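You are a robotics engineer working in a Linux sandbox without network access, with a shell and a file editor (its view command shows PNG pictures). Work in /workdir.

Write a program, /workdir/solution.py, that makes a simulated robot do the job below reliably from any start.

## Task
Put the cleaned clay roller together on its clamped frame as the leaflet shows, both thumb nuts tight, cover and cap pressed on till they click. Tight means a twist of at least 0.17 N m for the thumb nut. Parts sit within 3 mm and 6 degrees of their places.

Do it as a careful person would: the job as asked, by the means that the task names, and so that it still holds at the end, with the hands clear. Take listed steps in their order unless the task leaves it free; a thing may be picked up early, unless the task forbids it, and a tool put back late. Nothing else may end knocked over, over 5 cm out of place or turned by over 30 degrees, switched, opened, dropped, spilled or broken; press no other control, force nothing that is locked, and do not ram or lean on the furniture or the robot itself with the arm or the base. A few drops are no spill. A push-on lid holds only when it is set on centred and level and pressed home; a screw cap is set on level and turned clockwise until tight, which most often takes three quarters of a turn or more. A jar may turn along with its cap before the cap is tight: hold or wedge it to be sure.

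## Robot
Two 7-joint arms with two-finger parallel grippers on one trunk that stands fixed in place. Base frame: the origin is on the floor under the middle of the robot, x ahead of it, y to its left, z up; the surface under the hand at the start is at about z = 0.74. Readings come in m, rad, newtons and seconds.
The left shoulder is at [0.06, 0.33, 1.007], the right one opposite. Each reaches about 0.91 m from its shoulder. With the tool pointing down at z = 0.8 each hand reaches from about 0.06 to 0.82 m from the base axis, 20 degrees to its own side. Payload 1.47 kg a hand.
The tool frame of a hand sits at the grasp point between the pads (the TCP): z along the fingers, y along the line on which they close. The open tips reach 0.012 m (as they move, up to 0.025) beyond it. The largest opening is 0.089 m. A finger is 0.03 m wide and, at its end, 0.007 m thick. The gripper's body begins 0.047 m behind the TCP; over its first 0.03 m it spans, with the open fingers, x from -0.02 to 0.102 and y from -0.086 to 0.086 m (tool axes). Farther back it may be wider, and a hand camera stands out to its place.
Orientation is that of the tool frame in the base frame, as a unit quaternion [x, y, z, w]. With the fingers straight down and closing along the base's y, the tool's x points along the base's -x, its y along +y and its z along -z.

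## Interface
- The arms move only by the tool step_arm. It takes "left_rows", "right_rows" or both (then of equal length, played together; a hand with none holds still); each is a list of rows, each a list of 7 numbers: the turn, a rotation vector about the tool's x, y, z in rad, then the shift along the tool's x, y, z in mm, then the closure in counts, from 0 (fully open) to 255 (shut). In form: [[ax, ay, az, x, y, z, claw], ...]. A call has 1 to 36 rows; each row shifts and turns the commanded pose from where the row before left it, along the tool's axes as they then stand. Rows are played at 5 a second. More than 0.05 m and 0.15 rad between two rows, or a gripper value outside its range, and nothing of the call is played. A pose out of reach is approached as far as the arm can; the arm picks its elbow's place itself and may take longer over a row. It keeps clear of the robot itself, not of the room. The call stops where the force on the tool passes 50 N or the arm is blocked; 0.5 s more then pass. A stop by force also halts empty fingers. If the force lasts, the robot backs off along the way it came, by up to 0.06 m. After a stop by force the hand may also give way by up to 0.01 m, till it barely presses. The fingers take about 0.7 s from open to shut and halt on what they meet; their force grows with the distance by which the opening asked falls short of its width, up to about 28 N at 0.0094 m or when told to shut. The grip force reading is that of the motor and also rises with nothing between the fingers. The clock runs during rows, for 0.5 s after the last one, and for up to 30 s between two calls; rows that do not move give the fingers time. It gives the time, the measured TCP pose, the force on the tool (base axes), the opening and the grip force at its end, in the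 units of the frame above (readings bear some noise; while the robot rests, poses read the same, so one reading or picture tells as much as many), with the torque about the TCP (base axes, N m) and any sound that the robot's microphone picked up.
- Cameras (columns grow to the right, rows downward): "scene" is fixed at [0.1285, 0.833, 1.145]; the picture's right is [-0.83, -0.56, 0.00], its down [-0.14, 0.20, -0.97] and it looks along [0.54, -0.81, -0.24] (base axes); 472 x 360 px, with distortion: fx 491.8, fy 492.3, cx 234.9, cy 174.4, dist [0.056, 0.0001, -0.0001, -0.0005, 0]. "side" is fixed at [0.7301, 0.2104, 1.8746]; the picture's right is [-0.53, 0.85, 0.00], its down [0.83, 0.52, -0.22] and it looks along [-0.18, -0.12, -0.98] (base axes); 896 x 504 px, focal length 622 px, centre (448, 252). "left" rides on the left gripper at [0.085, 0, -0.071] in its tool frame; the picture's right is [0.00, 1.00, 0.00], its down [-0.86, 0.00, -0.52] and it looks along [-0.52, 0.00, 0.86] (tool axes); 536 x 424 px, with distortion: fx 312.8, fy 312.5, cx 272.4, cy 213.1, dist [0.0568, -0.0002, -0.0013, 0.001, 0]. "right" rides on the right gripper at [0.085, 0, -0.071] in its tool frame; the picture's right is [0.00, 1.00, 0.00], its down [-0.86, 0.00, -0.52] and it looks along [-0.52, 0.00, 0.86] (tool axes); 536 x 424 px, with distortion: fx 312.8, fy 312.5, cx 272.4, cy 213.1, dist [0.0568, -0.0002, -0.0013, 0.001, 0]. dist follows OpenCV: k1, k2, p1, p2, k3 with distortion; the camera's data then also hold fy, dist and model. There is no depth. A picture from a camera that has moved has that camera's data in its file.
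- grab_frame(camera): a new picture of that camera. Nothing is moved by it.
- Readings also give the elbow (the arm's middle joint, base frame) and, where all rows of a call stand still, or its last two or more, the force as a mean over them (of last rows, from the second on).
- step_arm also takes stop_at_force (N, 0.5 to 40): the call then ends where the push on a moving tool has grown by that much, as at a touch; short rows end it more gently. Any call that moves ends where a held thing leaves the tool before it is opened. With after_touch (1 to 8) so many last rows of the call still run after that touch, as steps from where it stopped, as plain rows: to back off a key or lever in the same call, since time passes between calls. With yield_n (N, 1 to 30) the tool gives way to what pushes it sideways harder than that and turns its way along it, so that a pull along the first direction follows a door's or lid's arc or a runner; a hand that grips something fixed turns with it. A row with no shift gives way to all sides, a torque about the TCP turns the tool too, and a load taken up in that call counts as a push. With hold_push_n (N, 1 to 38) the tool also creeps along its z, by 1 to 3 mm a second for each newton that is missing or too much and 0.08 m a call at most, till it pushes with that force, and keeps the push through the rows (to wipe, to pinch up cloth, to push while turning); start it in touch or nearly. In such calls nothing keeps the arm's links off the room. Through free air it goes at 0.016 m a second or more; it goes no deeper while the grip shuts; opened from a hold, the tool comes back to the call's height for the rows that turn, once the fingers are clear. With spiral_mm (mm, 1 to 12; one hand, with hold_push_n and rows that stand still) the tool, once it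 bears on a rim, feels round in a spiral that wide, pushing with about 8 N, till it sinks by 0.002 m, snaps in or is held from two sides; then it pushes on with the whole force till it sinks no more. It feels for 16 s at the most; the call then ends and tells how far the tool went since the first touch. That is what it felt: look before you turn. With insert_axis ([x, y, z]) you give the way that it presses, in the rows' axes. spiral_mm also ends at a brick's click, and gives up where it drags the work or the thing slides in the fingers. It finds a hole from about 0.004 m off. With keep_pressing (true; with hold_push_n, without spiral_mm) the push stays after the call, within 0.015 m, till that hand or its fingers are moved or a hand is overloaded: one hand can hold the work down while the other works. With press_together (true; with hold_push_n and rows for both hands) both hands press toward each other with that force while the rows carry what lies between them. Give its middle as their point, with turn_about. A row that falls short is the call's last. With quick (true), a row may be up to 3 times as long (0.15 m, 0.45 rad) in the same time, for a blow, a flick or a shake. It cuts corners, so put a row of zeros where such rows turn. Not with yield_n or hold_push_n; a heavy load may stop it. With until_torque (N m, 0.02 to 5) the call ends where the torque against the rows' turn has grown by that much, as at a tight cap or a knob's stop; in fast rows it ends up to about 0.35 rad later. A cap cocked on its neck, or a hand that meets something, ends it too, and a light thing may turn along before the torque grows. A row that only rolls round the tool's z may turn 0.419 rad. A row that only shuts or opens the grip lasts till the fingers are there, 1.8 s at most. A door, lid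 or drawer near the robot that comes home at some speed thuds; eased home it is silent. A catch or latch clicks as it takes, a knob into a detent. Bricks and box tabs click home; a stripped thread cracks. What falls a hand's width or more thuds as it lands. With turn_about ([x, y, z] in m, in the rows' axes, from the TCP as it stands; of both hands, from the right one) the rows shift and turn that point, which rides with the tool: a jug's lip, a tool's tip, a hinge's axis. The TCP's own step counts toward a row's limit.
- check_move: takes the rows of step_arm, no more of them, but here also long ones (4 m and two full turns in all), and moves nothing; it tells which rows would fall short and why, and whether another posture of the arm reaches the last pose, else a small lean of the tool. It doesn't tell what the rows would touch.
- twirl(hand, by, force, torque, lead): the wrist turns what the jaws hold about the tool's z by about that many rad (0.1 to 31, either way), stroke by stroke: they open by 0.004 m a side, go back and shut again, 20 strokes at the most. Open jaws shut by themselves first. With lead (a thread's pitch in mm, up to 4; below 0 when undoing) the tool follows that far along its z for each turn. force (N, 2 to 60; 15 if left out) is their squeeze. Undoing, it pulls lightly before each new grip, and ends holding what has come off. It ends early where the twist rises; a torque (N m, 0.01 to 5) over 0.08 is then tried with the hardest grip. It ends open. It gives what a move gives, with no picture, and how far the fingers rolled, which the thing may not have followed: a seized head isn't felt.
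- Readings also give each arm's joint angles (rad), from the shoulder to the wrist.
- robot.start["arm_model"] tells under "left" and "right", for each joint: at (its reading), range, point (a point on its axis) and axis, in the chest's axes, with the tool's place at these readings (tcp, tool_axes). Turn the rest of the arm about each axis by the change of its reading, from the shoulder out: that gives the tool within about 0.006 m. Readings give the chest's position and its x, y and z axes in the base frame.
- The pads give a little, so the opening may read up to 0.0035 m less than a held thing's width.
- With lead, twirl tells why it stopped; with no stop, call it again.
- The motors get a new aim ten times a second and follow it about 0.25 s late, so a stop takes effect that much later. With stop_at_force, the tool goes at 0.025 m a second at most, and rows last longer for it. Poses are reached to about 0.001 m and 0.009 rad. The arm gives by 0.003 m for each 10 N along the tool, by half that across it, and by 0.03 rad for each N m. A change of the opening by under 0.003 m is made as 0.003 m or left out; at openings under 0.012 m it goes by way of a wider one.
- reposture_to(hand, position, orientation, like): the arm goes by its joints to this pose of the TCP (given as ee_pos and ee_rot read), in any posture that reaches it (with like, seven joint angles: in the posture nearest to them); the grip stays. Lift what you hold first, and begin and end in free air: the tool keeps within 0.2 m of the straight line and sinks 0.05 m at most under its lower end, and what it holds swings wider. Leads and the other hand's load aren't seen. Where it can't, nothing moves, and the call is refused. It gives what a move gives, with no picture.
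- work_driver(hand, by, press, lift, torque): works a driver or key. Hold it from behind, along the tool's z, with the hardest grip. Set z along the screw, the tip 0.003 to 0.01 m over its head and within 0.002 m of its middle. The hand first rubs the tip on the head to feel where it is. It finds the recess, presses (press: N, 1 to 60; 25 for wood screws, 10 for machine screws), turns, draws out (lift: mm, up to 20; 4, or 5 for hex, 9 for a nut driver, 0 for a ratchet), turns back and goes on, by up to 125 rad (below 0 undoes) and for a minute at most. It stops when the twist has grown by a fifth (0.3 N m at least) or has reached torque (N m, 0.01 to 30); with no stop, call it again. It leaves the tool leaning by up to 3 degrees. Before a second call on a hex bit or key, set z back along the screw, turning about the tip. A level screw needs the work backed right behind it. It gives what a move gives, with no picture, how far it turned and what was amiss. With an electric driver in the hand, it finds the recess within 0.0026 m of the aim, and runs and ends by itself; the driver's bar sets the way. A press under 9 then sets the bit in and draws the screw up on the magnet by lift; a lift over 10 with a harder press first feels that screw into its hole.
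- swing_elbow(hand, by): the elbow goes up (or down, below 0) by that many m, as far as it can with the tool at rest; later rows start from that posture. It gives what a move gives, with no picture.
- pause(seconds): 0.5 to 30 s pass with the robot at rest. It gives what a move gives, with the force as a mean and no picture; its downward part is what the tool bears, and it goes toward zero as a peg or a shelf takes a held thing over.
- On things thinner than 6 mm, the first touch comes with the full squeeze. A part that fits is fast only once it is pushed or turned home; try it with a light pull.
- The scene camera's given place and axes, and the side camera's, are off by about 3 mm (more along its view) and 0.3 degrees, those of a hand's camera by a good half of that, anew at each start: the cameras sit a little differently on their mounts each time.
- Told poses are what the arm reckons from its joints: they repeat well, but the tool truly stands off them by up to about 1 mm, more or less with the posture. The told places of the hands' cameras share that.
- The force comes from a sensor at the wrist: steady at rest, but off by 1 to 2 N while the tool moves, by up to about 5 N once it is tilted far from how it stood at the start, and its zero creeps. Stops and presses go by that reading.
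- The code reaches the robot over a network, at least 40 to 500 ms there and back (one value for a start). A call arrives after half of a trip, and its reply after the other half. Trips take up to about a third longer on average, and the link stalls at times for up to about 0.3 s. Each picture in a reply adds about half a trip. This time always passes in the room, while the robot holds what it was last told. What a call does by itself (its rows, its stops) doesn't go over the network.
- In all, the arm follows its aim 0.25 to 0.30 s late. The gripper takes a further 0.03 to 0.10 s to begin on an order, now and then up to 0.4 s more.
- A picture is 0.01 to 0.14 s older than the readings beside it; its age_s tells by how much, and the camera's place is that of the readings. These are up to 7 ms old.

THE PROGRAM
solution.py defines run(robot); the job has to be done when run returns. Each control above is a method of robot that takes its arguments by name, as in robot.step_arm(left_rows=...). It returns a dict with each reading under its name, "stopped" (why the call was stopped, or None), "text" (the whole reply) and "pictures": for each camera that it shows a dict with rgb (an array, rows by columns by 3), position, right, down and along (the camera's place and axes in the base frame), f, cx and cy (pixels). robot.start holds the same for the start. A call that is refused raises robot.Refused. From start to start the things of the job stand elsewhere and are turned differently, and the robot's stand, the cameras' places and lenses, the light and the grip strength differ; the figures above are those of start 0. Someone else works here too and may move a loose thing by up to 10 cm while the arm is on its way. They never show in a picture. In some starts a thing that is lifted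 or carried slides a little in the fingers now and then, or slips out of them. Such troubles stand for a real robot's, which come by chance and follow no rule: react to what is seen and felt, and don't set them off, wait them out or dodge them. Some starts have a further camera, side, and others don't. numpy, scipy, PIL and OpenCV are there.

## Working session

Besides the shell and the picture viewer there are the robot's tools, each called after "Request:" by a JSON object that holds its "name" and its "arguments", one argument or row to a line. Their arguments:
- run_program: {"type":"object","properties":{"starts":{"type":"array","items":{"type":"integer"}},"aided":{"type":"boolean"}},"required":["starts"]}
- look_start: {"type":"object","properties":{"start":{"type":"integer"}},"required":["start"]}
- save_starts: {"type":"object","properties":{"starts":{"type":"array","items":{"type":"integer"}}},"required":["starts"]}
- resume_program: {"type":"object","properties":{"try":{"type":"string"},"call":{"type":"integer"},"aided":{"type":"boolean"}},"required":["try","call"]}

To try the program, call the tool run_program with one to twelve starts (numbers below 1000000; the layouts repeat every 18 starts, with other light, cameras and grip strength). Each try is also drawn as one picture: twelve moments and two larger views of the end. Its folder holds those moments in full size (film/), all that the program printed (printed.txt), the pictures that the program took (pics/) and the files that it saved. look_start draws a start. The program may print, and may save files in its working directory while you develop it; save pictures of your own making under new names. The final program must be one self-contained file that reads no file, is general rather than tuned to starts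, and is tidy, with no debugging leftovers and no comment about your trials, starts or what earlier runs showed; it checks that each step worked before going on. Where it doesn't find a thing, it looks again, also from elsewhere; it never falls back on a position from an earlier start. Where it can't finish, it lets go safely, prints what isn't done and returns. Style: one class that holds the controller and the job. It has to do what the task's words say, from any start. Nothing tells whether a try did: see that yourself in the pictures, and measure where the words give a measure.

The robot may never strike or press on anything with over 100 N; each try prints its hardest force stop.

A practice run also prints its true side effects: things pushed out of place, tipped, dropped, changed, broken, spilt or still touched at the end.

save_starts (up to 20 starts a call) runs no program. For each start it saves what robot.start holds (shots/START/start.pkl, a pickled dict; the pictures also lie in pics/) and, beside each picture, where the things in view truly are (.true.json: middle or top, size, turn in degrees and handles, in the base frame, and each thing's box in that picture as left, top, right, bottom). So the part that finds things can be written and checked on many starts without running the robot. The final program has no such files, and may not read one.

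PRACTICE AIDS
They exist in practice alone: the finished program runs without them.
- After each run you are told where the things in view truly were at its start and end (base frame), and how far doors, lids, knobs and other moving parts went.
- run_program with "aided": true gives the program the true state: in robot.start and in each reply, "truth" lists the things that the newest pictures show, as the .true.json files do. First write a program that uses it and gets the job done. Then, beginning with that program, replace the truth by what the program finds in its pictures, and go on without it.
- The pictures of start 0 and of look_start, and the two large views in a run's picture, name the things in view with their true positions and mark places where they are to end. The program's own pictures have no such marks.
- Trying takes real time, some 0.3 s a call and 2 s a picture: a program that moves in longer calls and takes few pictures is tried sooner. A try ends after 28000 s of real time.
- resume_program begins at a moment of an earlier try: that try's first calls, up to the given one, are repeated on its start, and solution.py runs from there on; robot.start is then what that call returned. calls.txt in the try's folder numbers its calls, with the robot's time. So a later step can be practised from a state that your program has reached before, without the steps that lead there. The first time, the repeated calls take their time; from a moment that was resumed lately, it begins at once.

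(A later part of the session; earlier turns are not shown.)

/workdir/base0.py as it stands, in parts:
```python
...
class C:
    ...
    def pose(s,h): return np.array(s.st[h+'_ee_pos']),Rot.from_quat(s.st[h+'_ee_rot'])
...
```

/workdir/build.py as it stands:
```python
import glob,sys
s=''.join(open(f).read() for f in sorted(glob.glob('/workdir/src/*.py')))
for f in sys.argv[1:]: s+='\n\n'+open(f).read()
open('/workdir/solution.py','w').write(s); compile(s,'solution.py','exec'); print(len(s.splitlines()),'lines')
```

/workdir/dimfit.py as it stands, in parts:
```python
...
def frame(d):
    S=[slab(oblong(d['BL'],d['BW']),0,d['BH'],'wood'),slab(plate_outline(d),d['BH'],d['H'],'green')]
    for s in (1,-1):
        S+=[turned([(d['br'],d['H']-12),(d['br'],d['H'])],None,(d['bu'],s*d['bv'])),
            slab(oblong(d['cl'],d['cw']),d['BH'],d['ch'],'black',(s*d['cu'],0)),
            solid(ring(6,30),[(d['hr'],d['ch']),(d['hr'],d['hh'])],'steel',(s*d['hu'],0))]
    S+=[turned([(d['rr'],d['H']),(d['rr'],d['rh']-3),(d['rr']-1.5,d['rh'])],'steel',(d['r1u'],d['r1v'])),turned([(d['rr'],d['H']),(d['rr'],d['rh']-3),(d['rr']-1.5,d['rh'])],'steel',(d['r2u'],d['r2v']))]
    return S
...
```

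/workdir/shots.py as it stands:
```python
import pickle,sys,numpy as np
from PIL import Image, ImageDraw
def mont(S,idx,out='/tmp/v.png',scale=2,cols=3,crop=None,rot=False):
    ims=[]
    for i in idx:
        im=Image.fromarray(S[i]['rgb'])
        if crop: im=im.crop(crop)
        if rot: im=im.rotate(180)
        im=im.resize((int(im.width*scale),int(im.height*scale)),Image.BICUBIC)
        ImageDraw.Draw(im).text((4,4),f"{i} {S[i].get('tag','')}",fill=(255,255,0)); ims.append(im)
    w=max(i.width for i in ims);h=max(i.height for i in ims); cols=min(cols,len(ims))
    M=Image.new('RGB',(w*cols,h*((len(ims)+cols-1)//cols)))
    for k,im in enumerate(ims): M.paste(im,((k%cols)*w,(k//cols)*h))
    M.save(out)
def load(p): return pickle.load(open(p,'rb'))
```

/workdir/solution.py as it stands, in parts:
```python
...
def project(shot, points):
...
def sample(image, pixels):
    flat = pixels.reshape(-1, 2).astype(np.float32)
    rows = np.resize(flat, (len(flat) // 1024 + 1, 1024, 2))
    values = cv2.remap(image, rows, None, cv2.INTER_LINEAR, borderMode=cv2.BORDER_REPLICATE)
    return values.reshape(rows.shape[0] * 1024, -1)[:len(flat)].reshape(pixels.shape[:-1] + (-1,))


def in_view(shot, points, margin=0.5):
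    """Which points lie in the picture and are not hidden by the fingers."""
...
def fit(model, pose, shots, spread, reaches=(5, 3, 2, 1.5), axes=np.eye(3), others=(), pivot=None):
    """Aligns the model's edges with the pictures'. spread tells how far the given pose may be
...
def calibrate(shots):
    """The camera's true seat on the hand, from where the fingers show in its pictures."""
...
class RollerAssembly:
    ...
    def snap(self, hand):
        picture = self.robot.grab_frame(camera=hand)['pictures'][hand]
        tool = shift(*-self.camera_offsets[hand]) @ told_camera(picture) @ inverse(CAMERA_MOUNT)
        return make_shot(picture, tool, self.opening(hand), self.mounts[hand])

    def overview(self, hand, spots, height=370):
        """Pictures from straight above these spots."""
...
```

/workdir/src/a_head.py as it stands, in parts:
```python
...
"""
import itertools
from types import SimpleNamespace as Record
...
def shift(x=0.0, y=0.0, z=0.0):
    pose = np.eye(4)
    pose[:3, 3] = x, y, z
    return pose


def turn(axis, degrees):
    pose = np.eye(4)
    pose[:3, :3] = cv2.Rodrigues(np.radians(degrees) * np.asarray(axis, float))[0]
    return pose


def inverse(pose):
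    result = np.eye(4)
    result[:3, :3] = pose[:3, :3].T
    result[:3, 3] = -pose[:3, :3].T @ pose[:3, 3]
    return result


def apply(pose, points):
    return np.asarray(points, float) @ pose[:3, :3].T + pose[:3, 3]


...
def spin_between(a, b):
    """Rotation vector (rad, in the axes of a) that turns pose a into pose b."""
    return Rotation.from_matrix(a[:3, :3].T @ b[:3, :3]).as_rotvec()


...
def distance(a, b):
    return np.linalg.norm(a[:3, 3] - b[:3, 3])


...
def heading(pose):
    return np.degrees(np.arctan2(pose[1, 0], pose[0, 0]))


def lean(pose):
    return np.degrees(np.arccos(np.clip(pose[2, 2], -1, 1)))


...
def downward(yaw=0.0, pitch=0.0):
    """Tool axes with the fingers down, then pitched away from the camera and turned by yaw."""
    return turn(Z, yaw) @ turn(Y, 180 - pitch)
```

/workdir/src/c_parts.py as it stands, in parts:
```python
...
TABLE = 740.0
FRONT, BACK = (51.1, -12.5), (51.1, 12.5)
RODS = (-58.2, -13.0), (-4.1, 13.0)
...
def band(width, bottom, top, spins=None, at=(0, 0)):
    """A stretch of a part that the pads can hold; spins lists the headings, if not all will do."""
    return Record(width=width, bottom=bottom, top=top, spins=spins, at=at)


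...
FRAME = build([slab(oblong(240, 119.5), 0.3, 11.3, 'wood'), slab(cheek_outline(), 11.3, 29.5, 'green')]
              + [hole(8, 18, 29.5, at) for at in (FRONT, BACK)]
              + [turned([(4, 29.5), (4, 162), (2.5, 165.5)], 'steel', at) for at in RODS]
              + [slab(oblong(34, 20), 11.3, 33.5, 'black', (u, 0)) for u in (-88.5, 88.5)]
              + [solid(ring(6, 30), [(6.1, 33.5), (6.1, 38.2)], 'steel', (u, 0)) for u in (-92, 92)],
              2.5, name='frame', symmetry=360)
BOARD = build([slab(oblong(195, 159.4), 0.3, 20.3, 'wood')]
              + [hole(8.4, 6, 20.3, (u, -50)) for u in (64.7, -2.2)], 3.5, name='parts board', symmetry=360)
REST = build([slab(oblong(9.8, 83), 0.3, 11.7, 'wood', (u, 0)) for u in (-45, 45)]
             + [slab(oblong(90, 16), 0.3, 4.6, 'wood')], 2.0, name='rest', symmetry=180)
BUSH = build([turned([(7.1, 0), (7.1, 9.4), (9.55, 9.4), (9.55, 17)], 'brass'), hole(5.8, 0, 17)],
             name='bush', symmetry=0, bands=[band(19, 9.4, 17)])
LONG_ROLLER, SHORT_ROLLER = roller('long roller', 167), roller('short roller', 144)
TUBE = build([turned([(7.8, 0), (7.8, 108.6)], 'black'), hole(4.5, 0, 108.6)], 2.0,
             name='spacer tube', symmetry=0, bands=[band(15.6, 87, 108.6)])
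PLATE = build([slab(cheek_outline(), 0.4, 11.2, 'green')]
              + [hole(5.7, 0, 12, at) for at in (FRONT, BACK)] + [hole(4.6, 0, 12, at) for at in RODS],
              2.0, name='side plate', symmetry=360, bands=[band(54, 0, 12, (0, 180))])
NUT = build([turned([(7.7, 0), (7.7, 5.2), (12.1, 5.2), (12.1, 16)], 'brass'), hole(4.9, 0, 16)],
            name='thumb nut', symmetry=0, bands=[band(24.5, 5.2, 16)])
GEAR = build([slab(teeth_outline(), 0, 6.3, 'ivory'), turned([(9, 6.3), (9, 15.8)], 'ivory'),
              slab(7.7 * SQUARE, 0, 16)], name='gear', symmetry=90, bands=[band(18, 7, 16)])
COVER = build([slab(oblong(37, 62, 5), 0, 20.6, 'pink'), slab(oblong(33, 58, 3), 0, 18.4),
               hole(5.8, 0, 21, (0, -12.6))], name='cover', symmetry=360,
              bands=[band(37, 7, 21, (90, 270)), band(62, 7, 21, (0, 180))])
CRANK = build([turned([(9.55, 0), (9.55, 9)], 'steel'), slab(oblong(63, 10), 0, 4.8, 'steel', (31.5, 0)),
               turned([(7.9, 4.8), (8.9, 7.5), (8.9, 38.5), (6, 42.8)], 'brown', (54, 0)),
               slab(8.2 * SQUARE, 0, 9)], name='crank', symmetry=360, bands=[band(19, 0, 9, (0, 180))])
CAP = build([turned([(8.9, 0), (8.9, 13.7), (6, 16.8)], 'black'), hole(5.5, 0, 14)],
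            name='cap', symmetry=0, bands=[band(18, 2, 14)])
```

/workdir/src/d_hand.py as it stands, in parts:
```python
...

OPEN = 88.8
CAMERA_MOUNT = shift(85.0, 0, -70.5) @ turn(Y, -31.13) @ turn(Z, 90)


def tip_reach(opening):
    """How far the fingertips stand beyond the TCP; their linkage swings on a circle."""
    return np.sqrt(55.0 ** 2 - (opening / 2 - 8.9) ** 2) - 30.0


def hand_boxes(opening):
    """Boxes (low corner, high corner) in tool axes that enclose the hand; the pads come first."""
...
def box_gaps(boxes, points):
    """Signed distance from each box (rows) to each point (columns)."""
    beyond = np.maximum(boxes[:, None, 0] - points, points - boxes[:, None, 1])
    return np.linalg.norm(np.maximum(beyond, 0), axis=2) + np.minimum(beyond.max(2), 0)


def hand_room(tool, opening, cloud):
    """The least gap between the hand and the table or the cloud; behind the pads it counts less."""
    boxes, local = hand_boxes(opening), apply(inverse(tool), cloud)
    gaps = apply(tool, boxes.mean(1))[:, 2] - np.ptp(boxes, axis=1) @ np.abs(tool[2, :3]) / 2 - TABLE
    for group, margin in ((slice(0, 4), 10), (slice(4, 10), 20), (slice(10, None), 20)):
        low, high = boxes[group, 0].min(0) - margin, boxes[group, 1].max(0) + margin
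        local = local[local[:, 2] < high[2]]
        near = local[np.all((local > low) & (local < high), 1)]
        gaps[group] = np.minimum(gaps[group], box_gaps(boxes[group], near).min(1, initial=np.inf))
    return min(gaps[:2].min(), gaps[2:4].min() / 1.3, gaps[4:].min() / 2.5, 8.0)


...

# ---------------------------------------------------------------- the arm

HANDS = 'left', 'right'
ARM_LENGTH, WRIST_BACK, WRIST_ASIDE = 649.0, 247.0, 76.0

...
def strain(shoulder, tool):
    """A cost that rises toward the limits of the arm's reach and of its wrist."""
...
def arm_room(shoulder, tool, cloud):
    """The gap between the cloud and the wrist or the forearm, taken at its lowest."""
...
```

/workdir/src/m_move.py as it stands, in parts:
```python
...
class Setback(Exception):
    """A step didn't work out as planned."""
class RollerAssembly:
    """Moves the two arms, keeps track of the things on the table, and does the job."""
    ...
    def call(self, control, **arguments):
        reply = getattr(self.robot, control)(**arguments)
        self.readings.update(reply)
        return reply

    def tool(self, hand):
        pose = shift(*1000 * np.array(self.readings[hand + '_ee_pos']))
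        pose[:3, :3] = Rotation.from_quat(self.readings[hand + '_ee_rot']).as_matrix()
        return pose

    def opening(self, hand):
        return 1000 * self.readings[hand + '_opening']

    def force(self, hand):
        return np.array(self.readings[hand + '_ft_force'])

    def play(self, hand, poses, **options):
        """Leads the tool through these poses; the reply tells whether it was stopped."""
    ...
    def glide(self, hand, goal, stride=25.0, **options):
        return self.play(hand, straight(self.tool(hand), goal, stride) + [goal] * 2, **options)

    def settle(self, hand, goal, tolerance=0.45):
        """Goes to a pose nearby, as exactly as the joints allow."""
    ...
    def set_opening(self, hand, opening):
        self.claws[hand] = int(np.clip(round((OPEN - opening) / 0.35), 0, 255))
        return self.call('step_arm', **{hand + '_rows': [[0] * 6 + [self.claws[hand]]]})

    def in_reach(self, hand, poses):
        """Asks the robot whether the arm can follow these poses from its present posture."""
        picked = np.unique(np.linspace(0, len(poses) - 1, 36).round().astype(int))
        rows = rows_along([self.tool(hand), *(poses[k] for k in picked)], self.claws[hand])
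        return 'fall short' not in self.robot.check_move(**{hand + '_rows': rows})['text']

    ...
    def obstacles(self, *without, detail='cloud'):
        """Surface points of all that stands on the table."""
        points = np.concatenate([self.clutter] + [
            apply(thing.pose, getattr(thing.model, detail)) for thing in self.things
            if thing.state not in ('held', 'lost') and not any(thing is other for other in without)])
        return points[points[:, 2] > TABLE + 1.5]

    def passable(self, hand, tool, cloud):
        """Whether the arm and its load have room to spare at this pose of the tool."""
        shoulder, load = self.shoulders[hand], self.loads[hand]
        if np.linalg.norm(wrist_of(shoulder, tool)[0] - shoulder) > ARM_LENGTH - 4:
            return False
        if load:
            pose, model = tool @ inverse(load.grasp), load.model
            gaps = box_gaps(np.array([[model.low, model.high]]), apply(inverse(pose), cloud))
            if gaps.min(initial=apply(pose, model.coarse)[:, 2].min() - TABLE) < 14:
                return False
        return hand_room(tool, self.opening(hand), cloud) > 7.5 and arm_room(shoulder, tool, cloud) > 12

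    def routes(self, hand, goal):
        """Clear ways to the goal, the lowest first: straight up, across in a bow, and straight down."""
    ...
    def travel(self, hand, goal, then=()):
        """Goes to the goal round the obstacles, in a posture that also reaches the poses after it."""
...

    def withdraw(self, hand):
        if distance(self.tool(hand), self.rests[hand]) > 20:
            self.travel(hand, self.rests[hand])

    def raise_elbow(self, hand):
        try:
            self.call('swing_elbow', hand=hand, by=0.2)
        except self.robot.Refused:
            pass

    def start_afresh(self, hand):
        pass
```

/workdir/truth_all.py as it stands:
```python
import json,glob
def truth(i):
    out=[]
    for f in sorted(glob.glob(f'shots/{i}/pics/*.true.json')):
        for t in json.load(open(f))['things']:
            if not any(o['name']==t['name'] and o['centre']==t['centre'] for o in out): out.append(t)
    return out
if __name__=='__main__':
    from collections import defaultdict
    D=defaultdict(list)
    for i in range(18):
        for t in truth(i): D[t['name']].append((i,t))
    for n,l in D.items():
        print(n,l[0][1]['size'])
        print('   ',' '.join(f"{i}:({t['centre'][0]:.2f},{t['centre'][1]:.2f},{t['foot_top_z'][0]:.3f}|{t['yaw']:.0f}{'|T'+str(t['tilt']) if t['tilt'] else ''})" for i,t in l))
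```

Request:
{"name": "run_program", "arguments": {
  "starts": [0,7],
  "aided": true
}}

```text
start 0: the program ran to its end; ended at 58 s after 29 calls; force stops 0; side effects: none; picture: runs/008_start0/film.png
truly, at the start (base frame, m): roller bush middle [0.552, 0.102, 0.76], turned -6.0 degrees; long roller middle [0.681, 0.303, 0.83], turned -87.0 degrees; roller gear middle [0.441, -0.059, 0.748], turned 142.0 degrees; roller bush middle [0.591, 0.176, 0.748], turned -121.0 degrees; short roller middle [0.677, 0.37, 0.818], turned -87.0 degrees; roller gear middle [0.376, 0.053, 0.748], turned 137.0 degrees; spacer tube middle [0.673, 0.437, 0.815], turned -87.0 degrees; spacer tube middle [0.573, 0.431, 0.815], turned -87.0 degrees; roller side plate middle [0.806, -0.219, 0.746], turned 154.0 degrees; roller hand crank middle [0.637, -0.121, 0.761], turned -136.0 degrees; thumb nut middle [0.516, -0.161, 0.748], turned -40.0 degrees; thumb nut middle [0.693, 0.131, 0.748], turned 160.0 degrees; gear cover middle [0.431, -0.361, 0.75], turned -80.0 degrees; shaft cap middle [0.481, -0.219, 0.748], turned -44.0 degrees; roller parts board middle [0.627, 0.365, 0.76], turned -87.0 degrees
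truly, at the end (base frame, m): roller bush middle [0.552, 0.102, 0.76], turned -6.0 degrees; long roller middle [0.681, 0.303, 0.83], turned -87.0 degrees; roller gear middle [0.441, -0.059, 0.748], turned 142.0 degrees; roller bush middle [0.591, 0.176, 0.748], turned -121.0 degrees; short roller middle [0.677, 0.37, 0.818], turned -87.0 degrees; roller gear middle [0.376, 0.053, 0.748], turned 137.0 degrees; spacer tube middle [0.673, 0.437, 0.815], turned -87.0 degrees; spacer tube middle [0.573, 0.431, 0.815], turned -87.0 degrees; roller side plate middle [0.806, -0.219, 0.746], turned 154.0 degrees; roller hand crank middle [0.637, -0.121, 0.761], turned -136.0 degrees; thumb nut middle [0.516, -0.161, 0.748], turned -40.0 degrees; thumb nut middle [0.693, 0.131, 0.748], turned 160.0 degrees; gear cover middle [0.431, -0.361, 0.75], turned -80.0 degrees; shaft cap middle [0.481, -0.219, 0.748], turned -44.0 degrees; wrapped clay bar middle [0.485, -0.66, 0.749], turned -82.0 degrees; candle packet middle [0.595, -0.66, 0.749], turned -100.0 degrees

start 7: the program ran to its end; ended at 51 s after 29 calls; force stops 0; side effects: none; picture: runs/008_start7/film.png
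truly, at the start (base frame, m): roller bush middle [0.557, 0.101, 0.748], turned 157.0 degrees; long roller middle [0.508, 0.167, 0.83], turned -65.0 degrees; roller gear middle [0.419, -0.354, 0.748], turned -41.0 degrees; roller bush middle [0.28, 0.129, 0.748], turned 1.0 degrees; short roller middle [0.48, 0.228, 0.818], turned -65.0 degrees; roller gear middle [0.541, -0.47, 0.748], turned 64.0 degrees; spacer tube middle [0.452, 0.289, 0.815], turned -65.0 degrees; spacer tube middle [0.361, 0.247, 0.815], turned -65.0 degrees; roller side plate middle [0.516, -0.228, 0.746], turned -177.0 degrees; roller hand crank middle [0.627, -0.016, 0.761], turned -73.0 degrees; thumb nut middle [0.379, 0.026, 0.748], turned -177.0 degrees; thumb nut middle [0.469, -0.313, 0.748], turned -9.0 degrees; gear cover middle [0.401, -0.432, 0.75], turned -88.0 degrees; shaft cap middle [0.335, -0.027, 0.748], turned 155.0 degrees; roller parts board middle [0.435, 0.205, 0.76], turned -65.0 degrees; cheek rest middle [0.56, -0.335, 0.746], turned -90.0 degrees
truly, at the end (base frame, m): roller bush middle [0.557, 0.101, 0.748], turned 157.0 degrees; long roller middle [0.508, 0.167, 0.83], turned -65.0 degrees; roller gear middle [0.419, -0.354, 0.748], turned -41.0 degrees; roller bush middle [0.28, 0.129, 0.748], turned 1.0 degrees; short roller middle [0.48, 0.228, 0.818], turned -65.0 degrees; roller gear middle [0.541, -0.47, 0.748], turned 64.0 degrees; spacer tube middle [0.452, 0.289, 0.815], turned -65.0 degrees; spacer tube middle [0.361, 0.247, 0.815], turned -65.0 degrees; roller side plate middle [0.516, -0.228, 0.746], turned -177.0 degrees; roller hand crank middle [0.627, -0.016, 0.761], turned -73.0 degrees; thumb nut middle [0.379, 0.026, 0.748], turned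 -177.0 degrees; thumb nut middle [0.469, -0.313, 0.748], turned -9.0 degrees; gear cover middle [0.401, -0.432, 0.75], turned -88.0 degrees; shaft cap middle [0.335, -0.027, 0.748], turned 155.0 degrees; cheek rest middle [0.56, -0.335, 0.746], turned -90.0 degrees; wrapped clay bar middle [0.385, -0.76, 0.749], turned -82.0 degrees
```

```bash
cd /workdir && cat runs/008_start0/log.txt && python3 -c "
from shots import *
S=load('runs/008_start7/shots.pkl')
mont(S,range(8),'/tmp/v.png',scale=0.9,cols=4)
"
```

```text
check every row is in reach
step_arm {'right_rows': 36} None 8.3 [[76, -43, -43, 125, -28, 89, -138], [-6, -13, -21, 113, -5, 79, -18]]
step_arm {'right_rows': 14} None 12.0 [[76, -43, -43, 125, -28, 89, -138], [-12, -2, -26, 103, -1, 78, 0]]
check every row is in reach
step_arm {'left_rows': 23} None 17.9 [[58, -40, -73, 121, -8, 79, -97], [-12, -2, -26, 103, -1, 78, 0]]
check every row is in reach
step_arm {'left_rows': 11} None 21.8 [[119, -51, -110, 71, -15, 87, -90], [-12, -2, -26, 103, -1, 78, 0]]
check every row is in reach
step_arm {'left_rows': 13} None 26.1 [[134, -44, -107, 88, -13, 66, -68], [-12, -2, -26, 103, -1, 78, 0]]
check every row is in reach
step_arm {'left_rows': 11} None 30.0 [[78, -41, -58, 137, -7, 54, -63], [-12, -2, -26, 104, -1, 78, 0]]
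check every row is in reach
step_arm {'left_rows': 32} None 38.1 [[34, -5, -70, 103, -5, 78, 3], [-12, -2, -26, 103, -1, 78, 0]]
check every row is in reach
step_arm {'right_rows': 31} None 45.6 [[34, -5, -70, 103, -5, 78, 3], [23, -20, -15, 135, 30, 61, -94]]
check every row is in reach
step_arm {'right_rows': 10} None 49.3 [[34, -5, -70, 103, -5, 78, 3], [20, 23, -21, 87, 41, 75, -101]]
check every row is in reach
step_arm {'right_rows': 12} None 53.5 [[34, -5, -70, 103, -5, 78, 3], [-7, 36, -26, 67, 42, 98, -121]]
check every row is in reach
step_arm {'right_rows': 10} None 57.2 [[34, -5, -70, 103, -5, 78, 3], [-1, -6, -30, 118, 23, 85, -127]]
```

View /tmp/v.png

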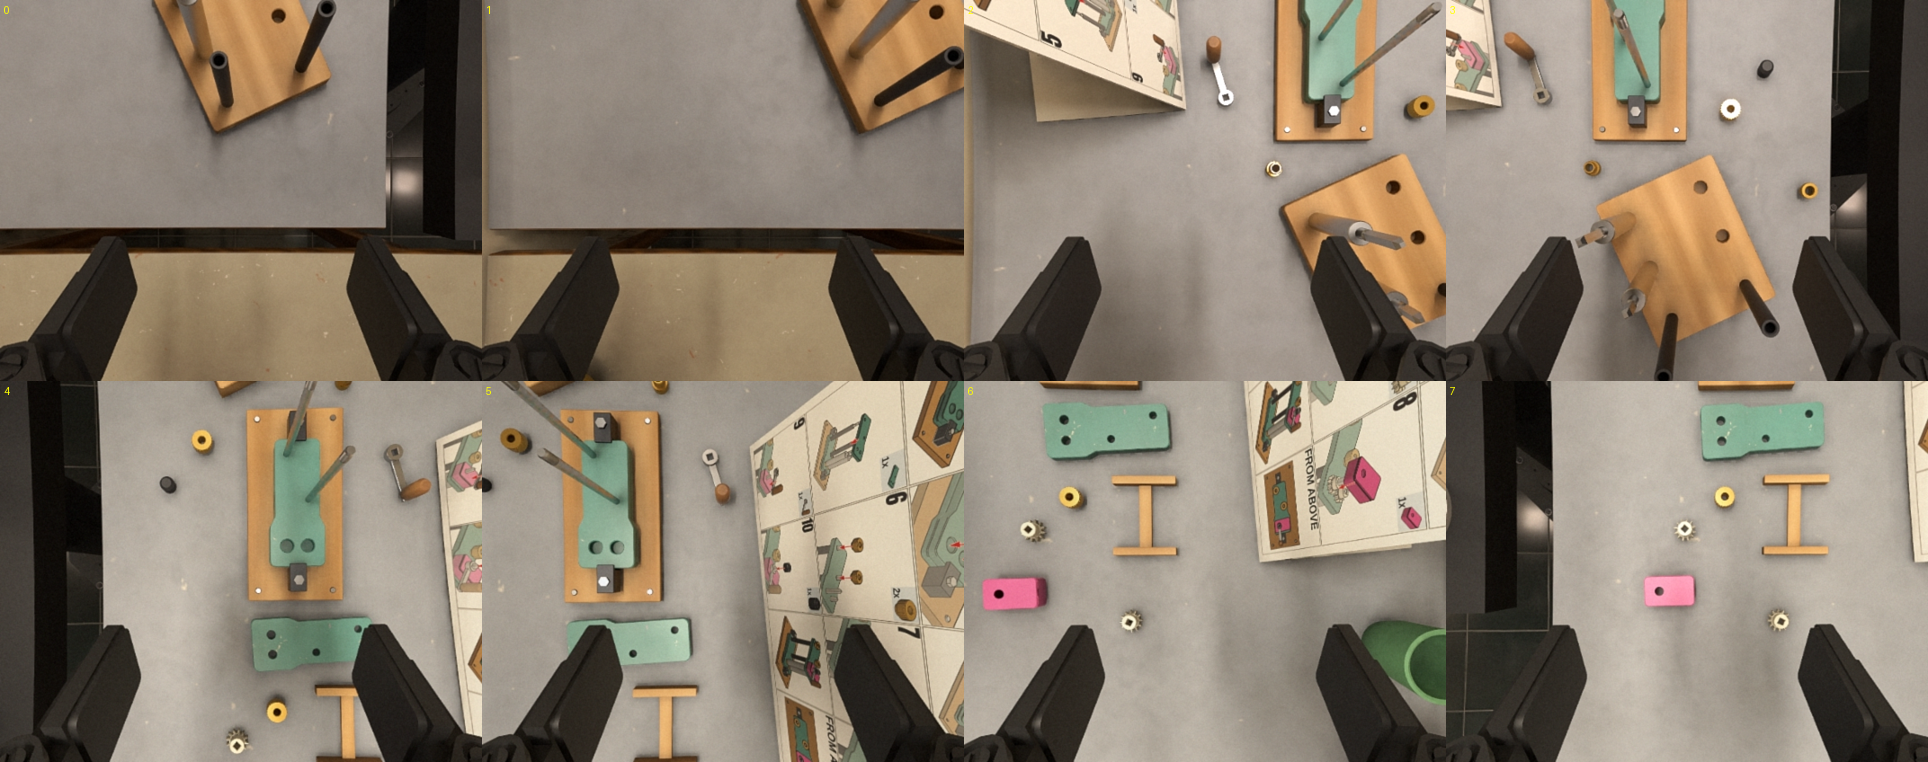

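```bash
cd /workdir && python3 - <<'EOF'
s=open('src/d_hand.py').read()
s=s.replace('''    """The least gap between the hand and the table or the cloud; behind the pads it counts less."""
    boxes, local = hand_boxes(opening), apply(inverse(tool), cloud)
    gaps = apply(tool, boxes.mean(1))[:, 2] - np.ptp(boxes, axis=1) @ np.abs(tool[2, :3]) / 2 - TABLE
    for group, margin in ((slice(0, 4), 10), (slice(4, 10), 20), (slice(10, None), 20)):
        low, high = boxes[group, 0].min(0) - margin, boxes[group, 1].max(0) + margin
        local = local[local[:, 2] < high[2]]
        near = local[np.all((local > low) & (local < high), 1)]
        gaps[group] = np.minimum(gaps[group], box_gaps(boxes[group], near).min(1, initial=np.inf))
    return min(gaps[:2].min(), gaps[2:4].min() / 1.3, gaps[4:].min() / 2.5, 8.0)
''','''    """Gaps (8 at most) from the fingers, their links and the hand's body to the table or the
    cloud; those of links and body are scaled down, since they need more room."""
    boxes, local = hand_boxes(opening), apply(inverse(tool), cloud)
    heights = apply(tool, boxes.mean(1))[:, 2] - np.ptp(boxes, axis=1) @ np.abs(tool[2, :3]) / 2 - TABLE
    gaps = []
    for group, scale in ((slice(0, 4), 1.0), (slice(4, 10), 2.0), (slice(10, None), 2.5)):
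        low, high = boxes[group, 0].min(0) - 8 * scale, boxes[group, 1].max(0) + 8 * scale
        local = local[local[:, 2] < high[2] + 20]
        near = local[np.all((local > low) & (local < high), 1)]
        gaps.append(box_gaps(boxes[group], near).min(initial=heights[group].min()) / scale)
    return np.minimum(gaps, 8.0)
''')
s=s.replace('''

# ---------------------------------------------------------------- the arm
''','''

def grasp_of(hold, spin):
    """The tool's pose in the part's axes, for a hold that is spun about the part's z."""
    return shift(*hold.middle) @ turn(Z, spin) @ hold.tool


@functools.cache
def holds(name):
    """The ways to hold this part, the firmest and most upright first."""
    model, found = MODELS[name], []
    for stretch in model.bands:
        spine = np.linspace((*stretch.at, stretch.bottom), (*stretch.at, stretch.top), 30)
        tip, length = tip_reach(stretch.width), stretch.top - stretch.bottom
        for pitch, aside, depth in itertools.product(range(-45, 46, 15), (0, -5, 5, -10, 10),
                                                     (0, 1.5, 3, 4.5, 6, 9, 12)):
            hold = Record(width=stretch.width, spins=stretch.spins or range(0, 360, 15), pitch=pitch,
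                          middle=spine.mean(0), tool=downward(0, pitch) @ shift(-aside, 0, depth - tip))
            to_tool = inverse(grasp_of(hold, hold.spins[0]))
            x, _, z = apply(to_tool, spine).T
            contact = length * np.mean((np.abs(x) < 14) & (z < tip - 0.3))
            if contact > 3 and box_gaps(hand_boxes(stretch.width + 4), apply(to_tool, model.cloud)).min() > 1.2:
                hold.cost = (0.5 * abs(pitch / 15) ** 1.5 + (aside / 10) ** 2
                             + 2 * (min(length, 16) / min(contact, 16) - 1) + 0.02 * depth)
                found.append(hold)
    return sorted(found, key=lambda hold: hold.cost)


# ---------------------------------------------------------------- the arm
''')
s=s.replace("OPEN = 88.8\n","OPEN = 88.8\nSLACK = 9.0  # the fingers open this much wider than the part\n")
open('src/d_hand.py','w').write(s)
s=open('src/a_head.py').read().replace('import itertools','import functools\nimport itertools'); open('src/a_head.py','w').write(s)
s=open('src/c_parts.py').read().replace("band(54, 0, 12, (0, 180))","band(54, 0, 12, (0, 180), (-3, 0))")
s+='''MODELS = {model.name: model for model in (BUSH, LONG_ROLLER, SHORT_ROLLER, TUBE, PLATE, NUT, GEAR,
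                                          COVER, CRANK, CAP)}


def step(model, at, height, entry, yaw=0.0, push=0.0, click=False):
    """A part's seat on the frame, how far above it the part first engages, and the push it takes."""
    return Record(model=model, seat=shift(*at, height) @ turn(Z, yaw), entry=entry, push=push, click=click)


LEAFLET = [step(BUSH, BACK, 21, 9, push=10), step(BUSH, FRONT, 21, 9, push=10),
           step(LONG_ROLLER, FRONT, 23, 15), step(SHORT_ROLLER, BACK, 23, 15),
           step(TUBE, RODS[1], 30, 136), step(TUBE, RODS[0], 30, 136),
           step(PLATE, (0, 0), 139, 51),
           step(NUT, RODS[1], 151, 15), step(NUT, RODS[0], 151, 15),
           step(GEAR, FRONT, 151, 39), step(GEAR, BACK, 151, 16, yaw=15),
           step(COVER, (FRONT[0], 0), 151, 24, push=30, click=True),
           step(CRANK, FRONT, 172, 18),
           step(CAP, FRONT, 181, 9, push=30, click=True)]
'''
open('src/c_parts.py','w').write(s)
s=open('src/m_move.py').read()
s=s.replace("hand_room(tool, self.opening(hand), cloud) > 7.5","hand_room(tool, self.opening(hand), cloud).min() > 7.5")
s=s[:s.index("    def withdraw(self, hand):")]+'''    def withdraw(self, hand):
        if distance(self.tool(hand), self.rests[hand]) > 20:
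            self.travel(hand, self.rests[hand])
            if abs(self.readings[hand + '_joint angles'][2]) > 0.7:
                self.start_afresh(hand)

    def raise_elbow(self, hand):
        with contextlib.suppress(self.robot.Refused):
            self.call('swing_elbow', hand=hand, by=0.2)

    def start_afresh(self, hand):
        """Takes the arm to its resting place and into a plain posture, far from its joints' ends."""
        rest = self.rests[hand]
        if distance(self.tool(hand), rest) > 20:
            poses = next(self.routes(hand, rest), [])
            while len(poses) > 1 and not self.in_reach(hand, poses):
                poses = poses[:int(0.8 * len(poses))]
            self.play(hand, poses or [self.tool(hand)])
            self.glide(hand, shift(z=max(rest[2, 3] - self.tool(hand)[2, 3], 0)) @ self.tool(hand))
        with contextlib.suppress(self.robot.Refused):
            self.call('reposture_to', hand=hand, position=list(rest[:3, 3] / 1000),
                      orientation=list(Rotation.from_matrix(rest[:3, :3]).as_quat()),
                      like=[-0.65, 0.0, 0.0, 1.7, 0.0, 1.4, 0.0])
'''
open('src/m_move.py','w').write(s)
s=open('src/a_head.py').read().replace('import functools','import contextlib\nimport functools'); open('src/a_head.py','w').write(s)
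EOF
cat > src/p_handle.py <<'EOF'

    # ------------------------------------------------------------ choosing a grasp

    def station_costs(self, tools, hold, lift, cloud):
        """For each hand (rows) the cost of working at each of these poses of the tool."""
        costs = np.array([[max(strain(self.shoulders[hand], shift(z=z) @ tool) for z in (0, lift))
                           if tool[2, 2] < -0.6 else np.inf for tool in tools] for hand in HANDS])
        for k in np.flatnonzero(costs.min(0) < np.inf):
            gaps = hand_room(tools[k], hold.width + SLACK, cloud)
            costs[:, k] += np.sum(4 / gaps - 0.5) if gaps.min() > 1.2 else np.inf
            for h, hand in enumerate(HANDS):
                if costs[h, k] < np.inf and arm_room(self.shoulders[hand], tools[k], cloud) < 15:
                    costs[h, k] = np.inf
        return costs

    def choose_grasp(self, part, target, entry):
        """The best hand and grasp to take the part to the target, or None."""
        cloud = self.obstacles(part)
        clouds = [cloud[np.linalg.norm(cloud[:, :2] - pose[:2, 3], axis=1) < 330] for pose in (part.pose, target)]
        best, tried = Record(cost=np.inf), 0
        for hold in holds(part.model.name):
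            if hold.cost > best.cost or tried > 14:
                break
            grasps = [grasp_of(hold, spin) for spin in hold.spins]
            picks = self.station_costs([part.pose @ grasp for grasp in grasps], hold, 55, clouds[0])
            if hold.cost + picks.min() >= best.cost:
                continue
            places = self.station_costs([target @ grasp for grasp in grasps], hold, entry + 20, clouds[1])
            turns = np.subtract.outer(hold.spins, hold.spins)
            costs = hold.cost + picks[:, :, None] + places[:, None]
            costs[:, turns % (part.model.symmetry or 15) != 0] = np.inf
            h, pick, place = np.unravel_index(np.argmin(costs), costs.shape)
            tried += costs.min() < np.inf
            if costs.min() < best.cost:
                best = Record(cost=costs.min(), hand=HANDS[h], hold=hold, grasp=grasps[pick],
                              target=target @ grasps[place] @ inverse(grasps[pick]))
        return best if best.cost < np.inf else None

    # ------------------------------------------------------------ handling

    def lower(self, hand, goal, force=7.0):
        """Moves slowly to the goal, and tells whether the tool got there without a touch."""
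        before = self.force(hand)
        for _ in range(4):
            if not self.glide(hand, goal, stride=5, stop_at_force=force)['stopped']:
                return True
            if np.linalg.norm(self.force(hand) - before) > 0.4 * force:
                break
        return False

    def pick(self, part, plan):
        hand, hold = plan.hand, plan.hold
        self.set_opening(hand, hold.width + SLACK)
        self.travel(hand, shift(z=55) @ part.pose @ plan.grasp, then=[part.pose @ plan.grasp])
        shots = [self.snap(hand)]
        self.refine(part, shots)
        self.glide(hand, shift(z=25) @ part.pose @ plan.grasp)
        shots.append(self.snap(hand))
        self.refine(part, shots)
        goal = part.pose @ plan.grasp
        self.settle(hand, shift(z=22) @ goal)
        if not self.lower(hand, goal):
            raise Setback('the fingers met something')
        self.settle(hand, goal, 0.6)
        offset = apply(inverse(self.tool(hand)), goal[:3, 3]) * (1, 0, 1)
        self.set_opening(hand, 0)
        if not -4 < self.opening(hand) - hold.width < 2:
            raise Setback('the fingers missed it')
        part.grasp, part.state, self.loads[hand] = plan.grasp @ shift(*-offset), 'held', part
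        self.glide(hand, shift(z=40) @ self.tool(hand), stride=8)

    def release(self, hand):
        part = self.loads[hand]
        part.pose, part.state, self.loads[hand] = self.tool(hand) @ inverse(part.grasp), 'loose', None
        self.set_opening(hand, self.opening(hand) + SLACK + 1)
EOF
cat > dev_base.py <<'EOF'
import pickle,time,traceback
np.set_printoptions(precision=2,suppress=True,linewidth=200)
LOG=open('log.txt','w')
def log(*a): print(*a,file=LOG); LOG.flush()
class Spy:
    def __init__(s,robot): s._r=robot; s.out=[]; s.n=0; s.tag=''; s.st=dict(robot.start); s.truth=robot.start.get('truth')
    def __getattr__(s,name):
        f=getattr(s._r,name)
        if name in('start','Refused'): return f
        def g(**k):
            s.n+=1
            try: o=f(**k)
            except s._r.Refused as e: log(f'#{s.n}',name,'REFUSED',e); raise
            if o.get('truth'): s.truth=o['truth']
            if name=='grab_frame':
                c=k['camera']; p=dict(o['pictures'][c]); p.update(hand=c,tag=s.tag,st={a:v for a,v in s.st.items() if a not in('pictures','text','truth','arm_model')},truth=o.get('truth')); s.out.append(p); log(f'#{s.n} snap',len(s.out)-1,c,s.tag)
            elif name=='check_move':
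                if 'short' in o['text']: log(f'#{s.n} check',o['text'])
            else:
                s.st.update(o); hs=[k['hand']] if 'hand' in k else [h for h in HANDS if h+'_rows' in k]
                args={a:(len(b) if a.endswith('rows') else np.round(b,2).tolist() if isinstance(b,(list,float)) else b) for a,b in k.items() if a not in('hand','position','orientation','like')}
                extra=[l for l in o['text'].split('\n') if not l.startswith(('left_','right_','chest','clock','left joints','right joints'))]
                for h in hs: log(f'#{s.n}',name if name!='step_arm' else '',' '.join(f'{a}={b}' for a,b in args.items()),f"t={o['clock']}",np.array(o[h+'_ee_pos'])*1000,'F',o[h+'_ft_force'],'T',o[h+'_wrist_torque'],'w',round(o[h+'_opening']*1000,1),*(['q',np.degrees(o[h+'_joint angles']).round().astype(int).tolist()] if args.get(h+'_rows',99)>12 and len(args)==1 or name!='step_arm' else []),*(['|',*extra] if extra else []))
            return o
        return g
    def save(s): pickle.dump(s.out,open('shots.pkl','wb'))
NAMES={'roller bush':BUSH,'long roller':LONG_ROLLER,'short roller':SHORT_ROLLER,'spacer tube':TUBE,'roller side plate':PLATE,'thumb nut':NUT,'roller gear':GEAR,'gear cover':COVER,'roller hand crank':CRANK,'shaft cap':CAP,'roller parts board':BOARD,'cheek rest':REST}
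def true_pose(t):
    m=NAMES[t['name']]; T=shift(*np.array(t['centre'])*1000)@turn(Z,t['yaw'])
    if m is BOARD or not t['tilt']: T[2,3]=t['foot_top_z'][0]*1000; return T@shift(-m.centre[0],0,0)
    return T@shift(*-m.centre)
def in_frame(job,pose):
    T=inverse(job.frame.pose)@pose; return f'{T[:3,3]} yaw {heading(T):.1f} lean {lean(T):.1f}'
def tell_truth(job,model):
    for t in job.robot.truth or []:
        if NAMES.get(t['name']) is model: log('   TRUE',t['name'],in_frame(job,true_pose(t)),'tilt',t['tilt'])
EOF
cat > dev_aided.py <<'EOF'
class Aided(RollerAssembly):
    def survey(self):
        shots=[]; seen=[]
        for hand in HANDS:
            self.travel(hand,self.rests[hand]); self.start_afresh(hand)
        for hand,spots in (('left',[(430,400),(640,400),(640,130),(430,130)]),('right',[(430,-140),(640,-140),(640,-410),(430,-410)])):
            own=self.overview(hand,spots); self.mounts[hand]=calibrate(own)
            for s in own: s.pose=s.tool@self.mounts[hand]; s.hand=hand
            shots+=own
        for p in self.robot.out+[self.robot.start]:
            for t in p['truth']:
                if t['name'] in NAMES and not any(o['name']==t['name'] and o['centre']==t['centre'] for o in seen): seen.append(t)
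        self.things=[Record(model=NAMES[t['name']],pose=true_pose(t),state='loose') for t in seen]
        best=(0,None)
        for x in (495,545,595,645):
            for y in range(-155,150,50):
                if len([s for s in shots if in_view(s,np.array([[x,y,770.]]))[0]])==0: continue
                s=min(shots,key=lambda s:np.hypot(s.pose[0,3]-x,s.pose[1,3]-y))
                if not (lambda c:c[1]>1.15*c[0])(sample(s.rgb,project(s,np.array([[x,y-25,770.]])))[0]): continue
                T,sup=fit(FRAME,shift(x,y,740)@turn(Z,-90),[s for s in shots if abs(s.pose[1,3]-y)<200],[8,8,.5,.1,.1,1],reaches=(10,6,3,2))
                if sup>best[0]: best=(sup,T)
        self.frame=Record(model=FRAME,pose=best[1],state='fixed'); self.things.append(self.frame); log('frame',best[0],best[1][:3,3],heading(best[1]))
        self.frames={}
        for hand in HANDS:
            T,sup=fit(FRAME,best[1],[s for s in shots if s.hand==hand],[2,2,1,.1,.1,1]); self.frames[hand]=T; log(hand,sup,T[:3,3],heading(T))
        g=np.stack(np.meshgrid(np.arange(-230,231,8.),np.arange(0,310,8.)),-1).reshape(-1,2)
        self.clutter=apply(best[1]@shift(0,185,0)@turn(X,62),np.c_[g,np.zeros(len(g))])
    def others(self,part): return [(t.model,t.pose) for t in self.things if t is not part and t.state!='held' and distance(t.pose,part.pose)<200]
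    def refine(self,part,shots):
        m=part.model; free=6 if m is PLATE else 0.2
        T,sup=fit(m,part.pose,shots,[3,3,0.6 if m is not PLATE else 3,free,free,4 if m.symmetry else 0],others=self.others(part))
        log('   refine',m.name,round(sup,2),T[:3,3],T[:3,3]-part.pose[:3,3],round(heading(T),1),round(lean(T),1)); part.pose=T
    def do(self,st):
        m=st.model; self.robot.tag=m.name; log('=====',m.name)
        seat=self.frame.pose@st.seat
        part=min([t for t in self.things if t.model is m and t.state=='loose'],key=lambda t:distance(t.pose,seat))
        t0=time.time(); plan=self.choose_grasp(part,seat,st.entry); hand=plan.hand
        log('plan',hand,round(plan.cost,2),'pitch',plan.hold.pitch,plan.hold.tool[:3,3],'yaw',round(heading(part.pose@plan.grasp)),round(heading(plan.target@plan.grasp)),round(time.time()-t0,1),'s')
        self.pick(part,plan)
        def inhand():
            s=self.snap(hand); T,sup=fit(m,s.tool@inverse(part.grasp),[s],[2,.5,.3,.3,1,3 if m.symmetry else 0],axes=s.tool[:3,:3])
            d=inverse(s.tool)@T; n=inverse(part.grasp); log('   inhand',round(sup,2),d[:3,3]-n[:3,3],np.degrees(spin_between(n,d))); return s
        inhand()
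        target=self.frames[hand]@inverse(self.frame.pose)@plan.target
        goal=target@part.grasp
        self.travel(hand,shift(z=st.entry+20)@goal,then=[goal]); s=inhand()
        T,sup=fit(FRAME,self.frames[hand],[s],[1.5,1.5,.3,.1,.1,.3],others=self.others(self.frame)+[(m,s.tool@inverse(part.grasp))]); log('   frame',round(sup,2),T[:3,3]-self.frames[hand][:3,3],round(heading(T),2))
        self.settle(hand,shift(z=st.entry+4)@goal); f0=self.force(hand)
        def where(): log('   at',in_frame(self,self.tool(hand)@inverse(part.grasp)),'dF',self.force(hand)-f0)
        down=[float(v) for v in -self.tool(hand)[2,:3]]; still=[[0]*6+[255]]
        self.lower(hand,shift(z=-4)@goal); where()
        if m is NUT:
            self.call('step_arm',**{hand+'_rows':still*8},hold_push_n=6,insert_axis=down); where()
            for _ in range(3):
                r=self.call('twirl',hand=hand,by=31,force=20,torque=0.24,lead=1.25); where()
                if self.tool(hand)[2,3]-goal[2,3]<1.5: break
            part.pose=seat; self.loads[hand]=None; self.set_opening(hand,34)
        else:
            if self.tool(hand)[2,3]-goal[2,3]>2.5 and not st.click:
                self.call('step_arm',**{hand+'_rows':still*3},hold_push_n=12,spiral_mm=3,insert_axis=down); where()
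                self.lower(hand,shift(z=goal[2,3]-4-self.tool(hand)[2,3])@self.tool(hand)); where()
            if st.push:
                self.call('step_arm',**{hand+'_rows':still*12},hold_push_n=st.push,insert_axis=down); where()
            self.glide(hand,shift(z=0.25*(self.force(hand)-f0)[2])@self.tool(hand)); where()
            self.release(hand)
        part.state='fitted'
        self.glide(hand,shift(z=35)@self.tool(hand),stride=10); s=self.snap(hand); tell_truth(self,m)
        T,sup=fit(m,part.pose,[s],[1,1,1,.3,.3,3 if m.symmetry else 0],others=self.others(part)); log('   seen',round(sup,2),in_frame(self,T))
def run(robot):
    job=Aided(Spy(robot))
    try:
        job.survey()
        for st in LEAFLET: job.do(st)
    except Exception: log(traceback.format_exc()); print(traceback.format_exc()[-300:])
    job.robot.save()
EOF
python3 build.py dev_base.py dev_aided.py && python3 - <<'EOF'
import os,time; os.chdir('/tmp')
exec(open('/workdir/solution.py').read())
import sys; sys.path.insert(0,'/workdir'); os.chdir('/workdir')
from truth_all import truth; import json
F=json.load(open('frames.json'))
for n in MODELS: t=time.time(); h=holds(n); print(n,len(h),round(time.time()-t,1),[(round(x.cost,1),x.pitch,x.tool[:3,3].round(1).tolist()) for x in h[:2]])
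for i in (0,9):
    job=RollerAssembly(Record(start=pickle.load(open(f'shots/{i}/start.pkl','rb'))))
    job.things=[Record(model=NAMES[t['name']],pose=true_pose(t),state='loose') for t in truth(i) if t['name'] in NAMES]
    fr=np.array(F[str(i)]); fr=shift(fr[0,3],fr[1,3],740)@turn(Z,-90); job.things.append(Record(model=FRAME,pose=fr,state='fixed'))
    for st in LEAFLET:
        seat=fr@st.seat; part=min([t for t in job.things if t.model is st.model and t.state=='loose'],key=lambda t:distance(t.pose,seat))
        t0=time.time(); plan=job.choose_grasp(part,seat,st.entry)
        print(i,st.model.name,plan and (plan.hand,round(plan.cost,2),plan.hold.pitch,plan.hold.tool[:3,3].round(1).tolist(),round(heading(part.pose@plan.grasp)),round(heading(plan.target@plan.grasp))),round(time.time()-t0,1))
        part.pose=seat; part.state='fitted'
EOF
```

```text
974 lines
bush 245 0.3 [(np.float64(0.1), 0, [-0.0, 0.0, 20.5]), (np.float64(0.1), 0, [-0.0, 0.0, 19.0])]
long roller 225 0.8 [(np.float64(0.3), 0, [-0.0, 0.0, 19.0]), (np.float64(0.5), 0, [-0.0, 0.0, 20.5])]
short roller 245 0.8 [(0.2, 0, [-0.0, 0.0, 16.0]), (0.2, 0, [-0.0, 0.0, 13.0])]
spacer tube 245 0.7 [(0.1, 0, [-0.0, 0.0, 19.0]), (0.2, 0, [-0.0, 0.0, 16.0])]
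side plate 153 1.5 [(np.float64(0.2), 0, [-0.0, 0.0, 12.9]), (np.float64(0.2), 0, [-0.0, 0.0, 15.9])]
thumb nut 245 0.4 [(np.float64(0.1), 0, [-0.0, 0.0, 18.9]), (np.float64(0.2), 0, [-0.0, 0.0, 15.9])]
gear 37 0.4 [(np.float64(0.6), 0, [-0.0, 0.0, 22.0]), (np.float64(0.8), 0, [-5.0, 0.0, 22.0])]
cover 490 2.5 [(np.float64(0.2), 0, [-0.0, 0.0, 15.2]), (np.float64(0.2), 0, [-0.0, 0.0, 11.4])]
crank 210 0.6 [(np.float64(0.1), 0, [-0.0, 0.0, 19.0]), (np.float64(0.2), 0, [-0.0, 0.0, 20.5])]
cap 245 0.3 [(np.float64(0.2), 0, [-0.0, 0.0, 16.0]), (np.float64(0.2), 0, [-0.0, 0.0, 19.0])]
0 bush ('left', np.float64(6.14), 30, [-3.8, 0.0, 26.6], -171, -135) 15.4
0 bush ('left', np.float64(5.32), 15, [-6.5, 0.0, 24.1], 89, 180) 18.9
0 long roller ('left', np.float64(0.34), 0, [-0.0, 0.0, 19.0], 93, 90) 0.0
0 short roller ('left', np.float64(2.25), 0, [-10.0, 0.0, 19.0], -102, -15) 1.9
0 spacer tube ('left', np.float64(0.39), 0, [-0.0, 0.0, 19.0], 93, 60) 0.2
0 spacer tube ('left', np.float64(0.32), 0, [-0.0, 0.0, 19.0], 93, -15) 0.1
0 side plate ('right', np.float64(3.97), -15, [0.5, 0.0, 21.0], -26, 90) 0.2
0 thumb nut ('left', np.float64(0.57), 0, [-0.0, 0.0, 20.4], 100, 90) 1.1
0 thumb nut ('left', np.float64(0.54), 0, [-0.0, 0.0, 20.4], -175, 90) 1.3
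0 gear ('left', np.float64(0.56), 0, [-0.0, 0.0, 22.0], -38, 0) 0.2
0 gear ('right', np.float64(0.89), 0, [-5.0, 0.0, 22.0], 32, 0) 0.5
0 cover ('right', np.float64(0.34), 0, [-0.0, 0.0, 18.2], 10, 0) 0.0
0 crank ('right', np.float64(3.2), 0, [5.0, 0.0, 23.5], 44, 90) 1.1
0 cap ('right', np.float64(1.17), 0, [-0.0, 0.0, 22.0], 136, 90) 4.2
9 bush ('left', np.float64(4.58), 0, [5.0, 0.0, 25.0], -61, 60) 20.3
9 bush ('left', np.float64(4.87), 15, [-6.5, 0.0, 24.1], 38, -180) 19.0
9 long roller ('left', np.float64(0.34), 0, [-0.0, 0.0, 19.0], 114, 90) 0.0
9 short roller ('left', np.float64(1.63), 15, [-9.0, 0.0, 14.1], -81, -15) 1.0
9 spacer tube ('left', np.float64(0.33), 0, [-0.0, 0.0, 19.0], -6, -120) 0.1
9 spacer tube ('left', np.float64(0.32), 0, [-0.0, 0.0, 19.0], 114, -15) 0.1
9 side plate ('right', np.float64(1.12), 0, [-0.0, 0.0, 18.9], -4, 90) 0.0
9 thumb nut ('right', np.float64(1.22), 0, [-5.0, 0.0, 20.4], -176, 90) 7.2
9 thumb nut ('left', np.float64(0.54), 0, [-0.0, 0.0, 20.4], 62, 90) 1.4
9 gear ('left', np.float64(0.56), 0, [-0.0, 0.0, 22.0], -152, 0) 0.2
9 gear ('left', np.float64(0.89), 0, [-5.0, 0.0, 22.0], -91, 0) 0.6
9 cover ('left', np.float64(0.56), 0, [-0.0, 0.0, 14.4], -121, 90) 0.3
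9 crank ('left', np.float64(2.53), 0, [-0.0, 0.0, 23.5], -76, 90) 0.7
9 cap ('left', np.float64(1.17), 0, [-0.0, 0.0, 22.0], -97, 90) 4.6
```

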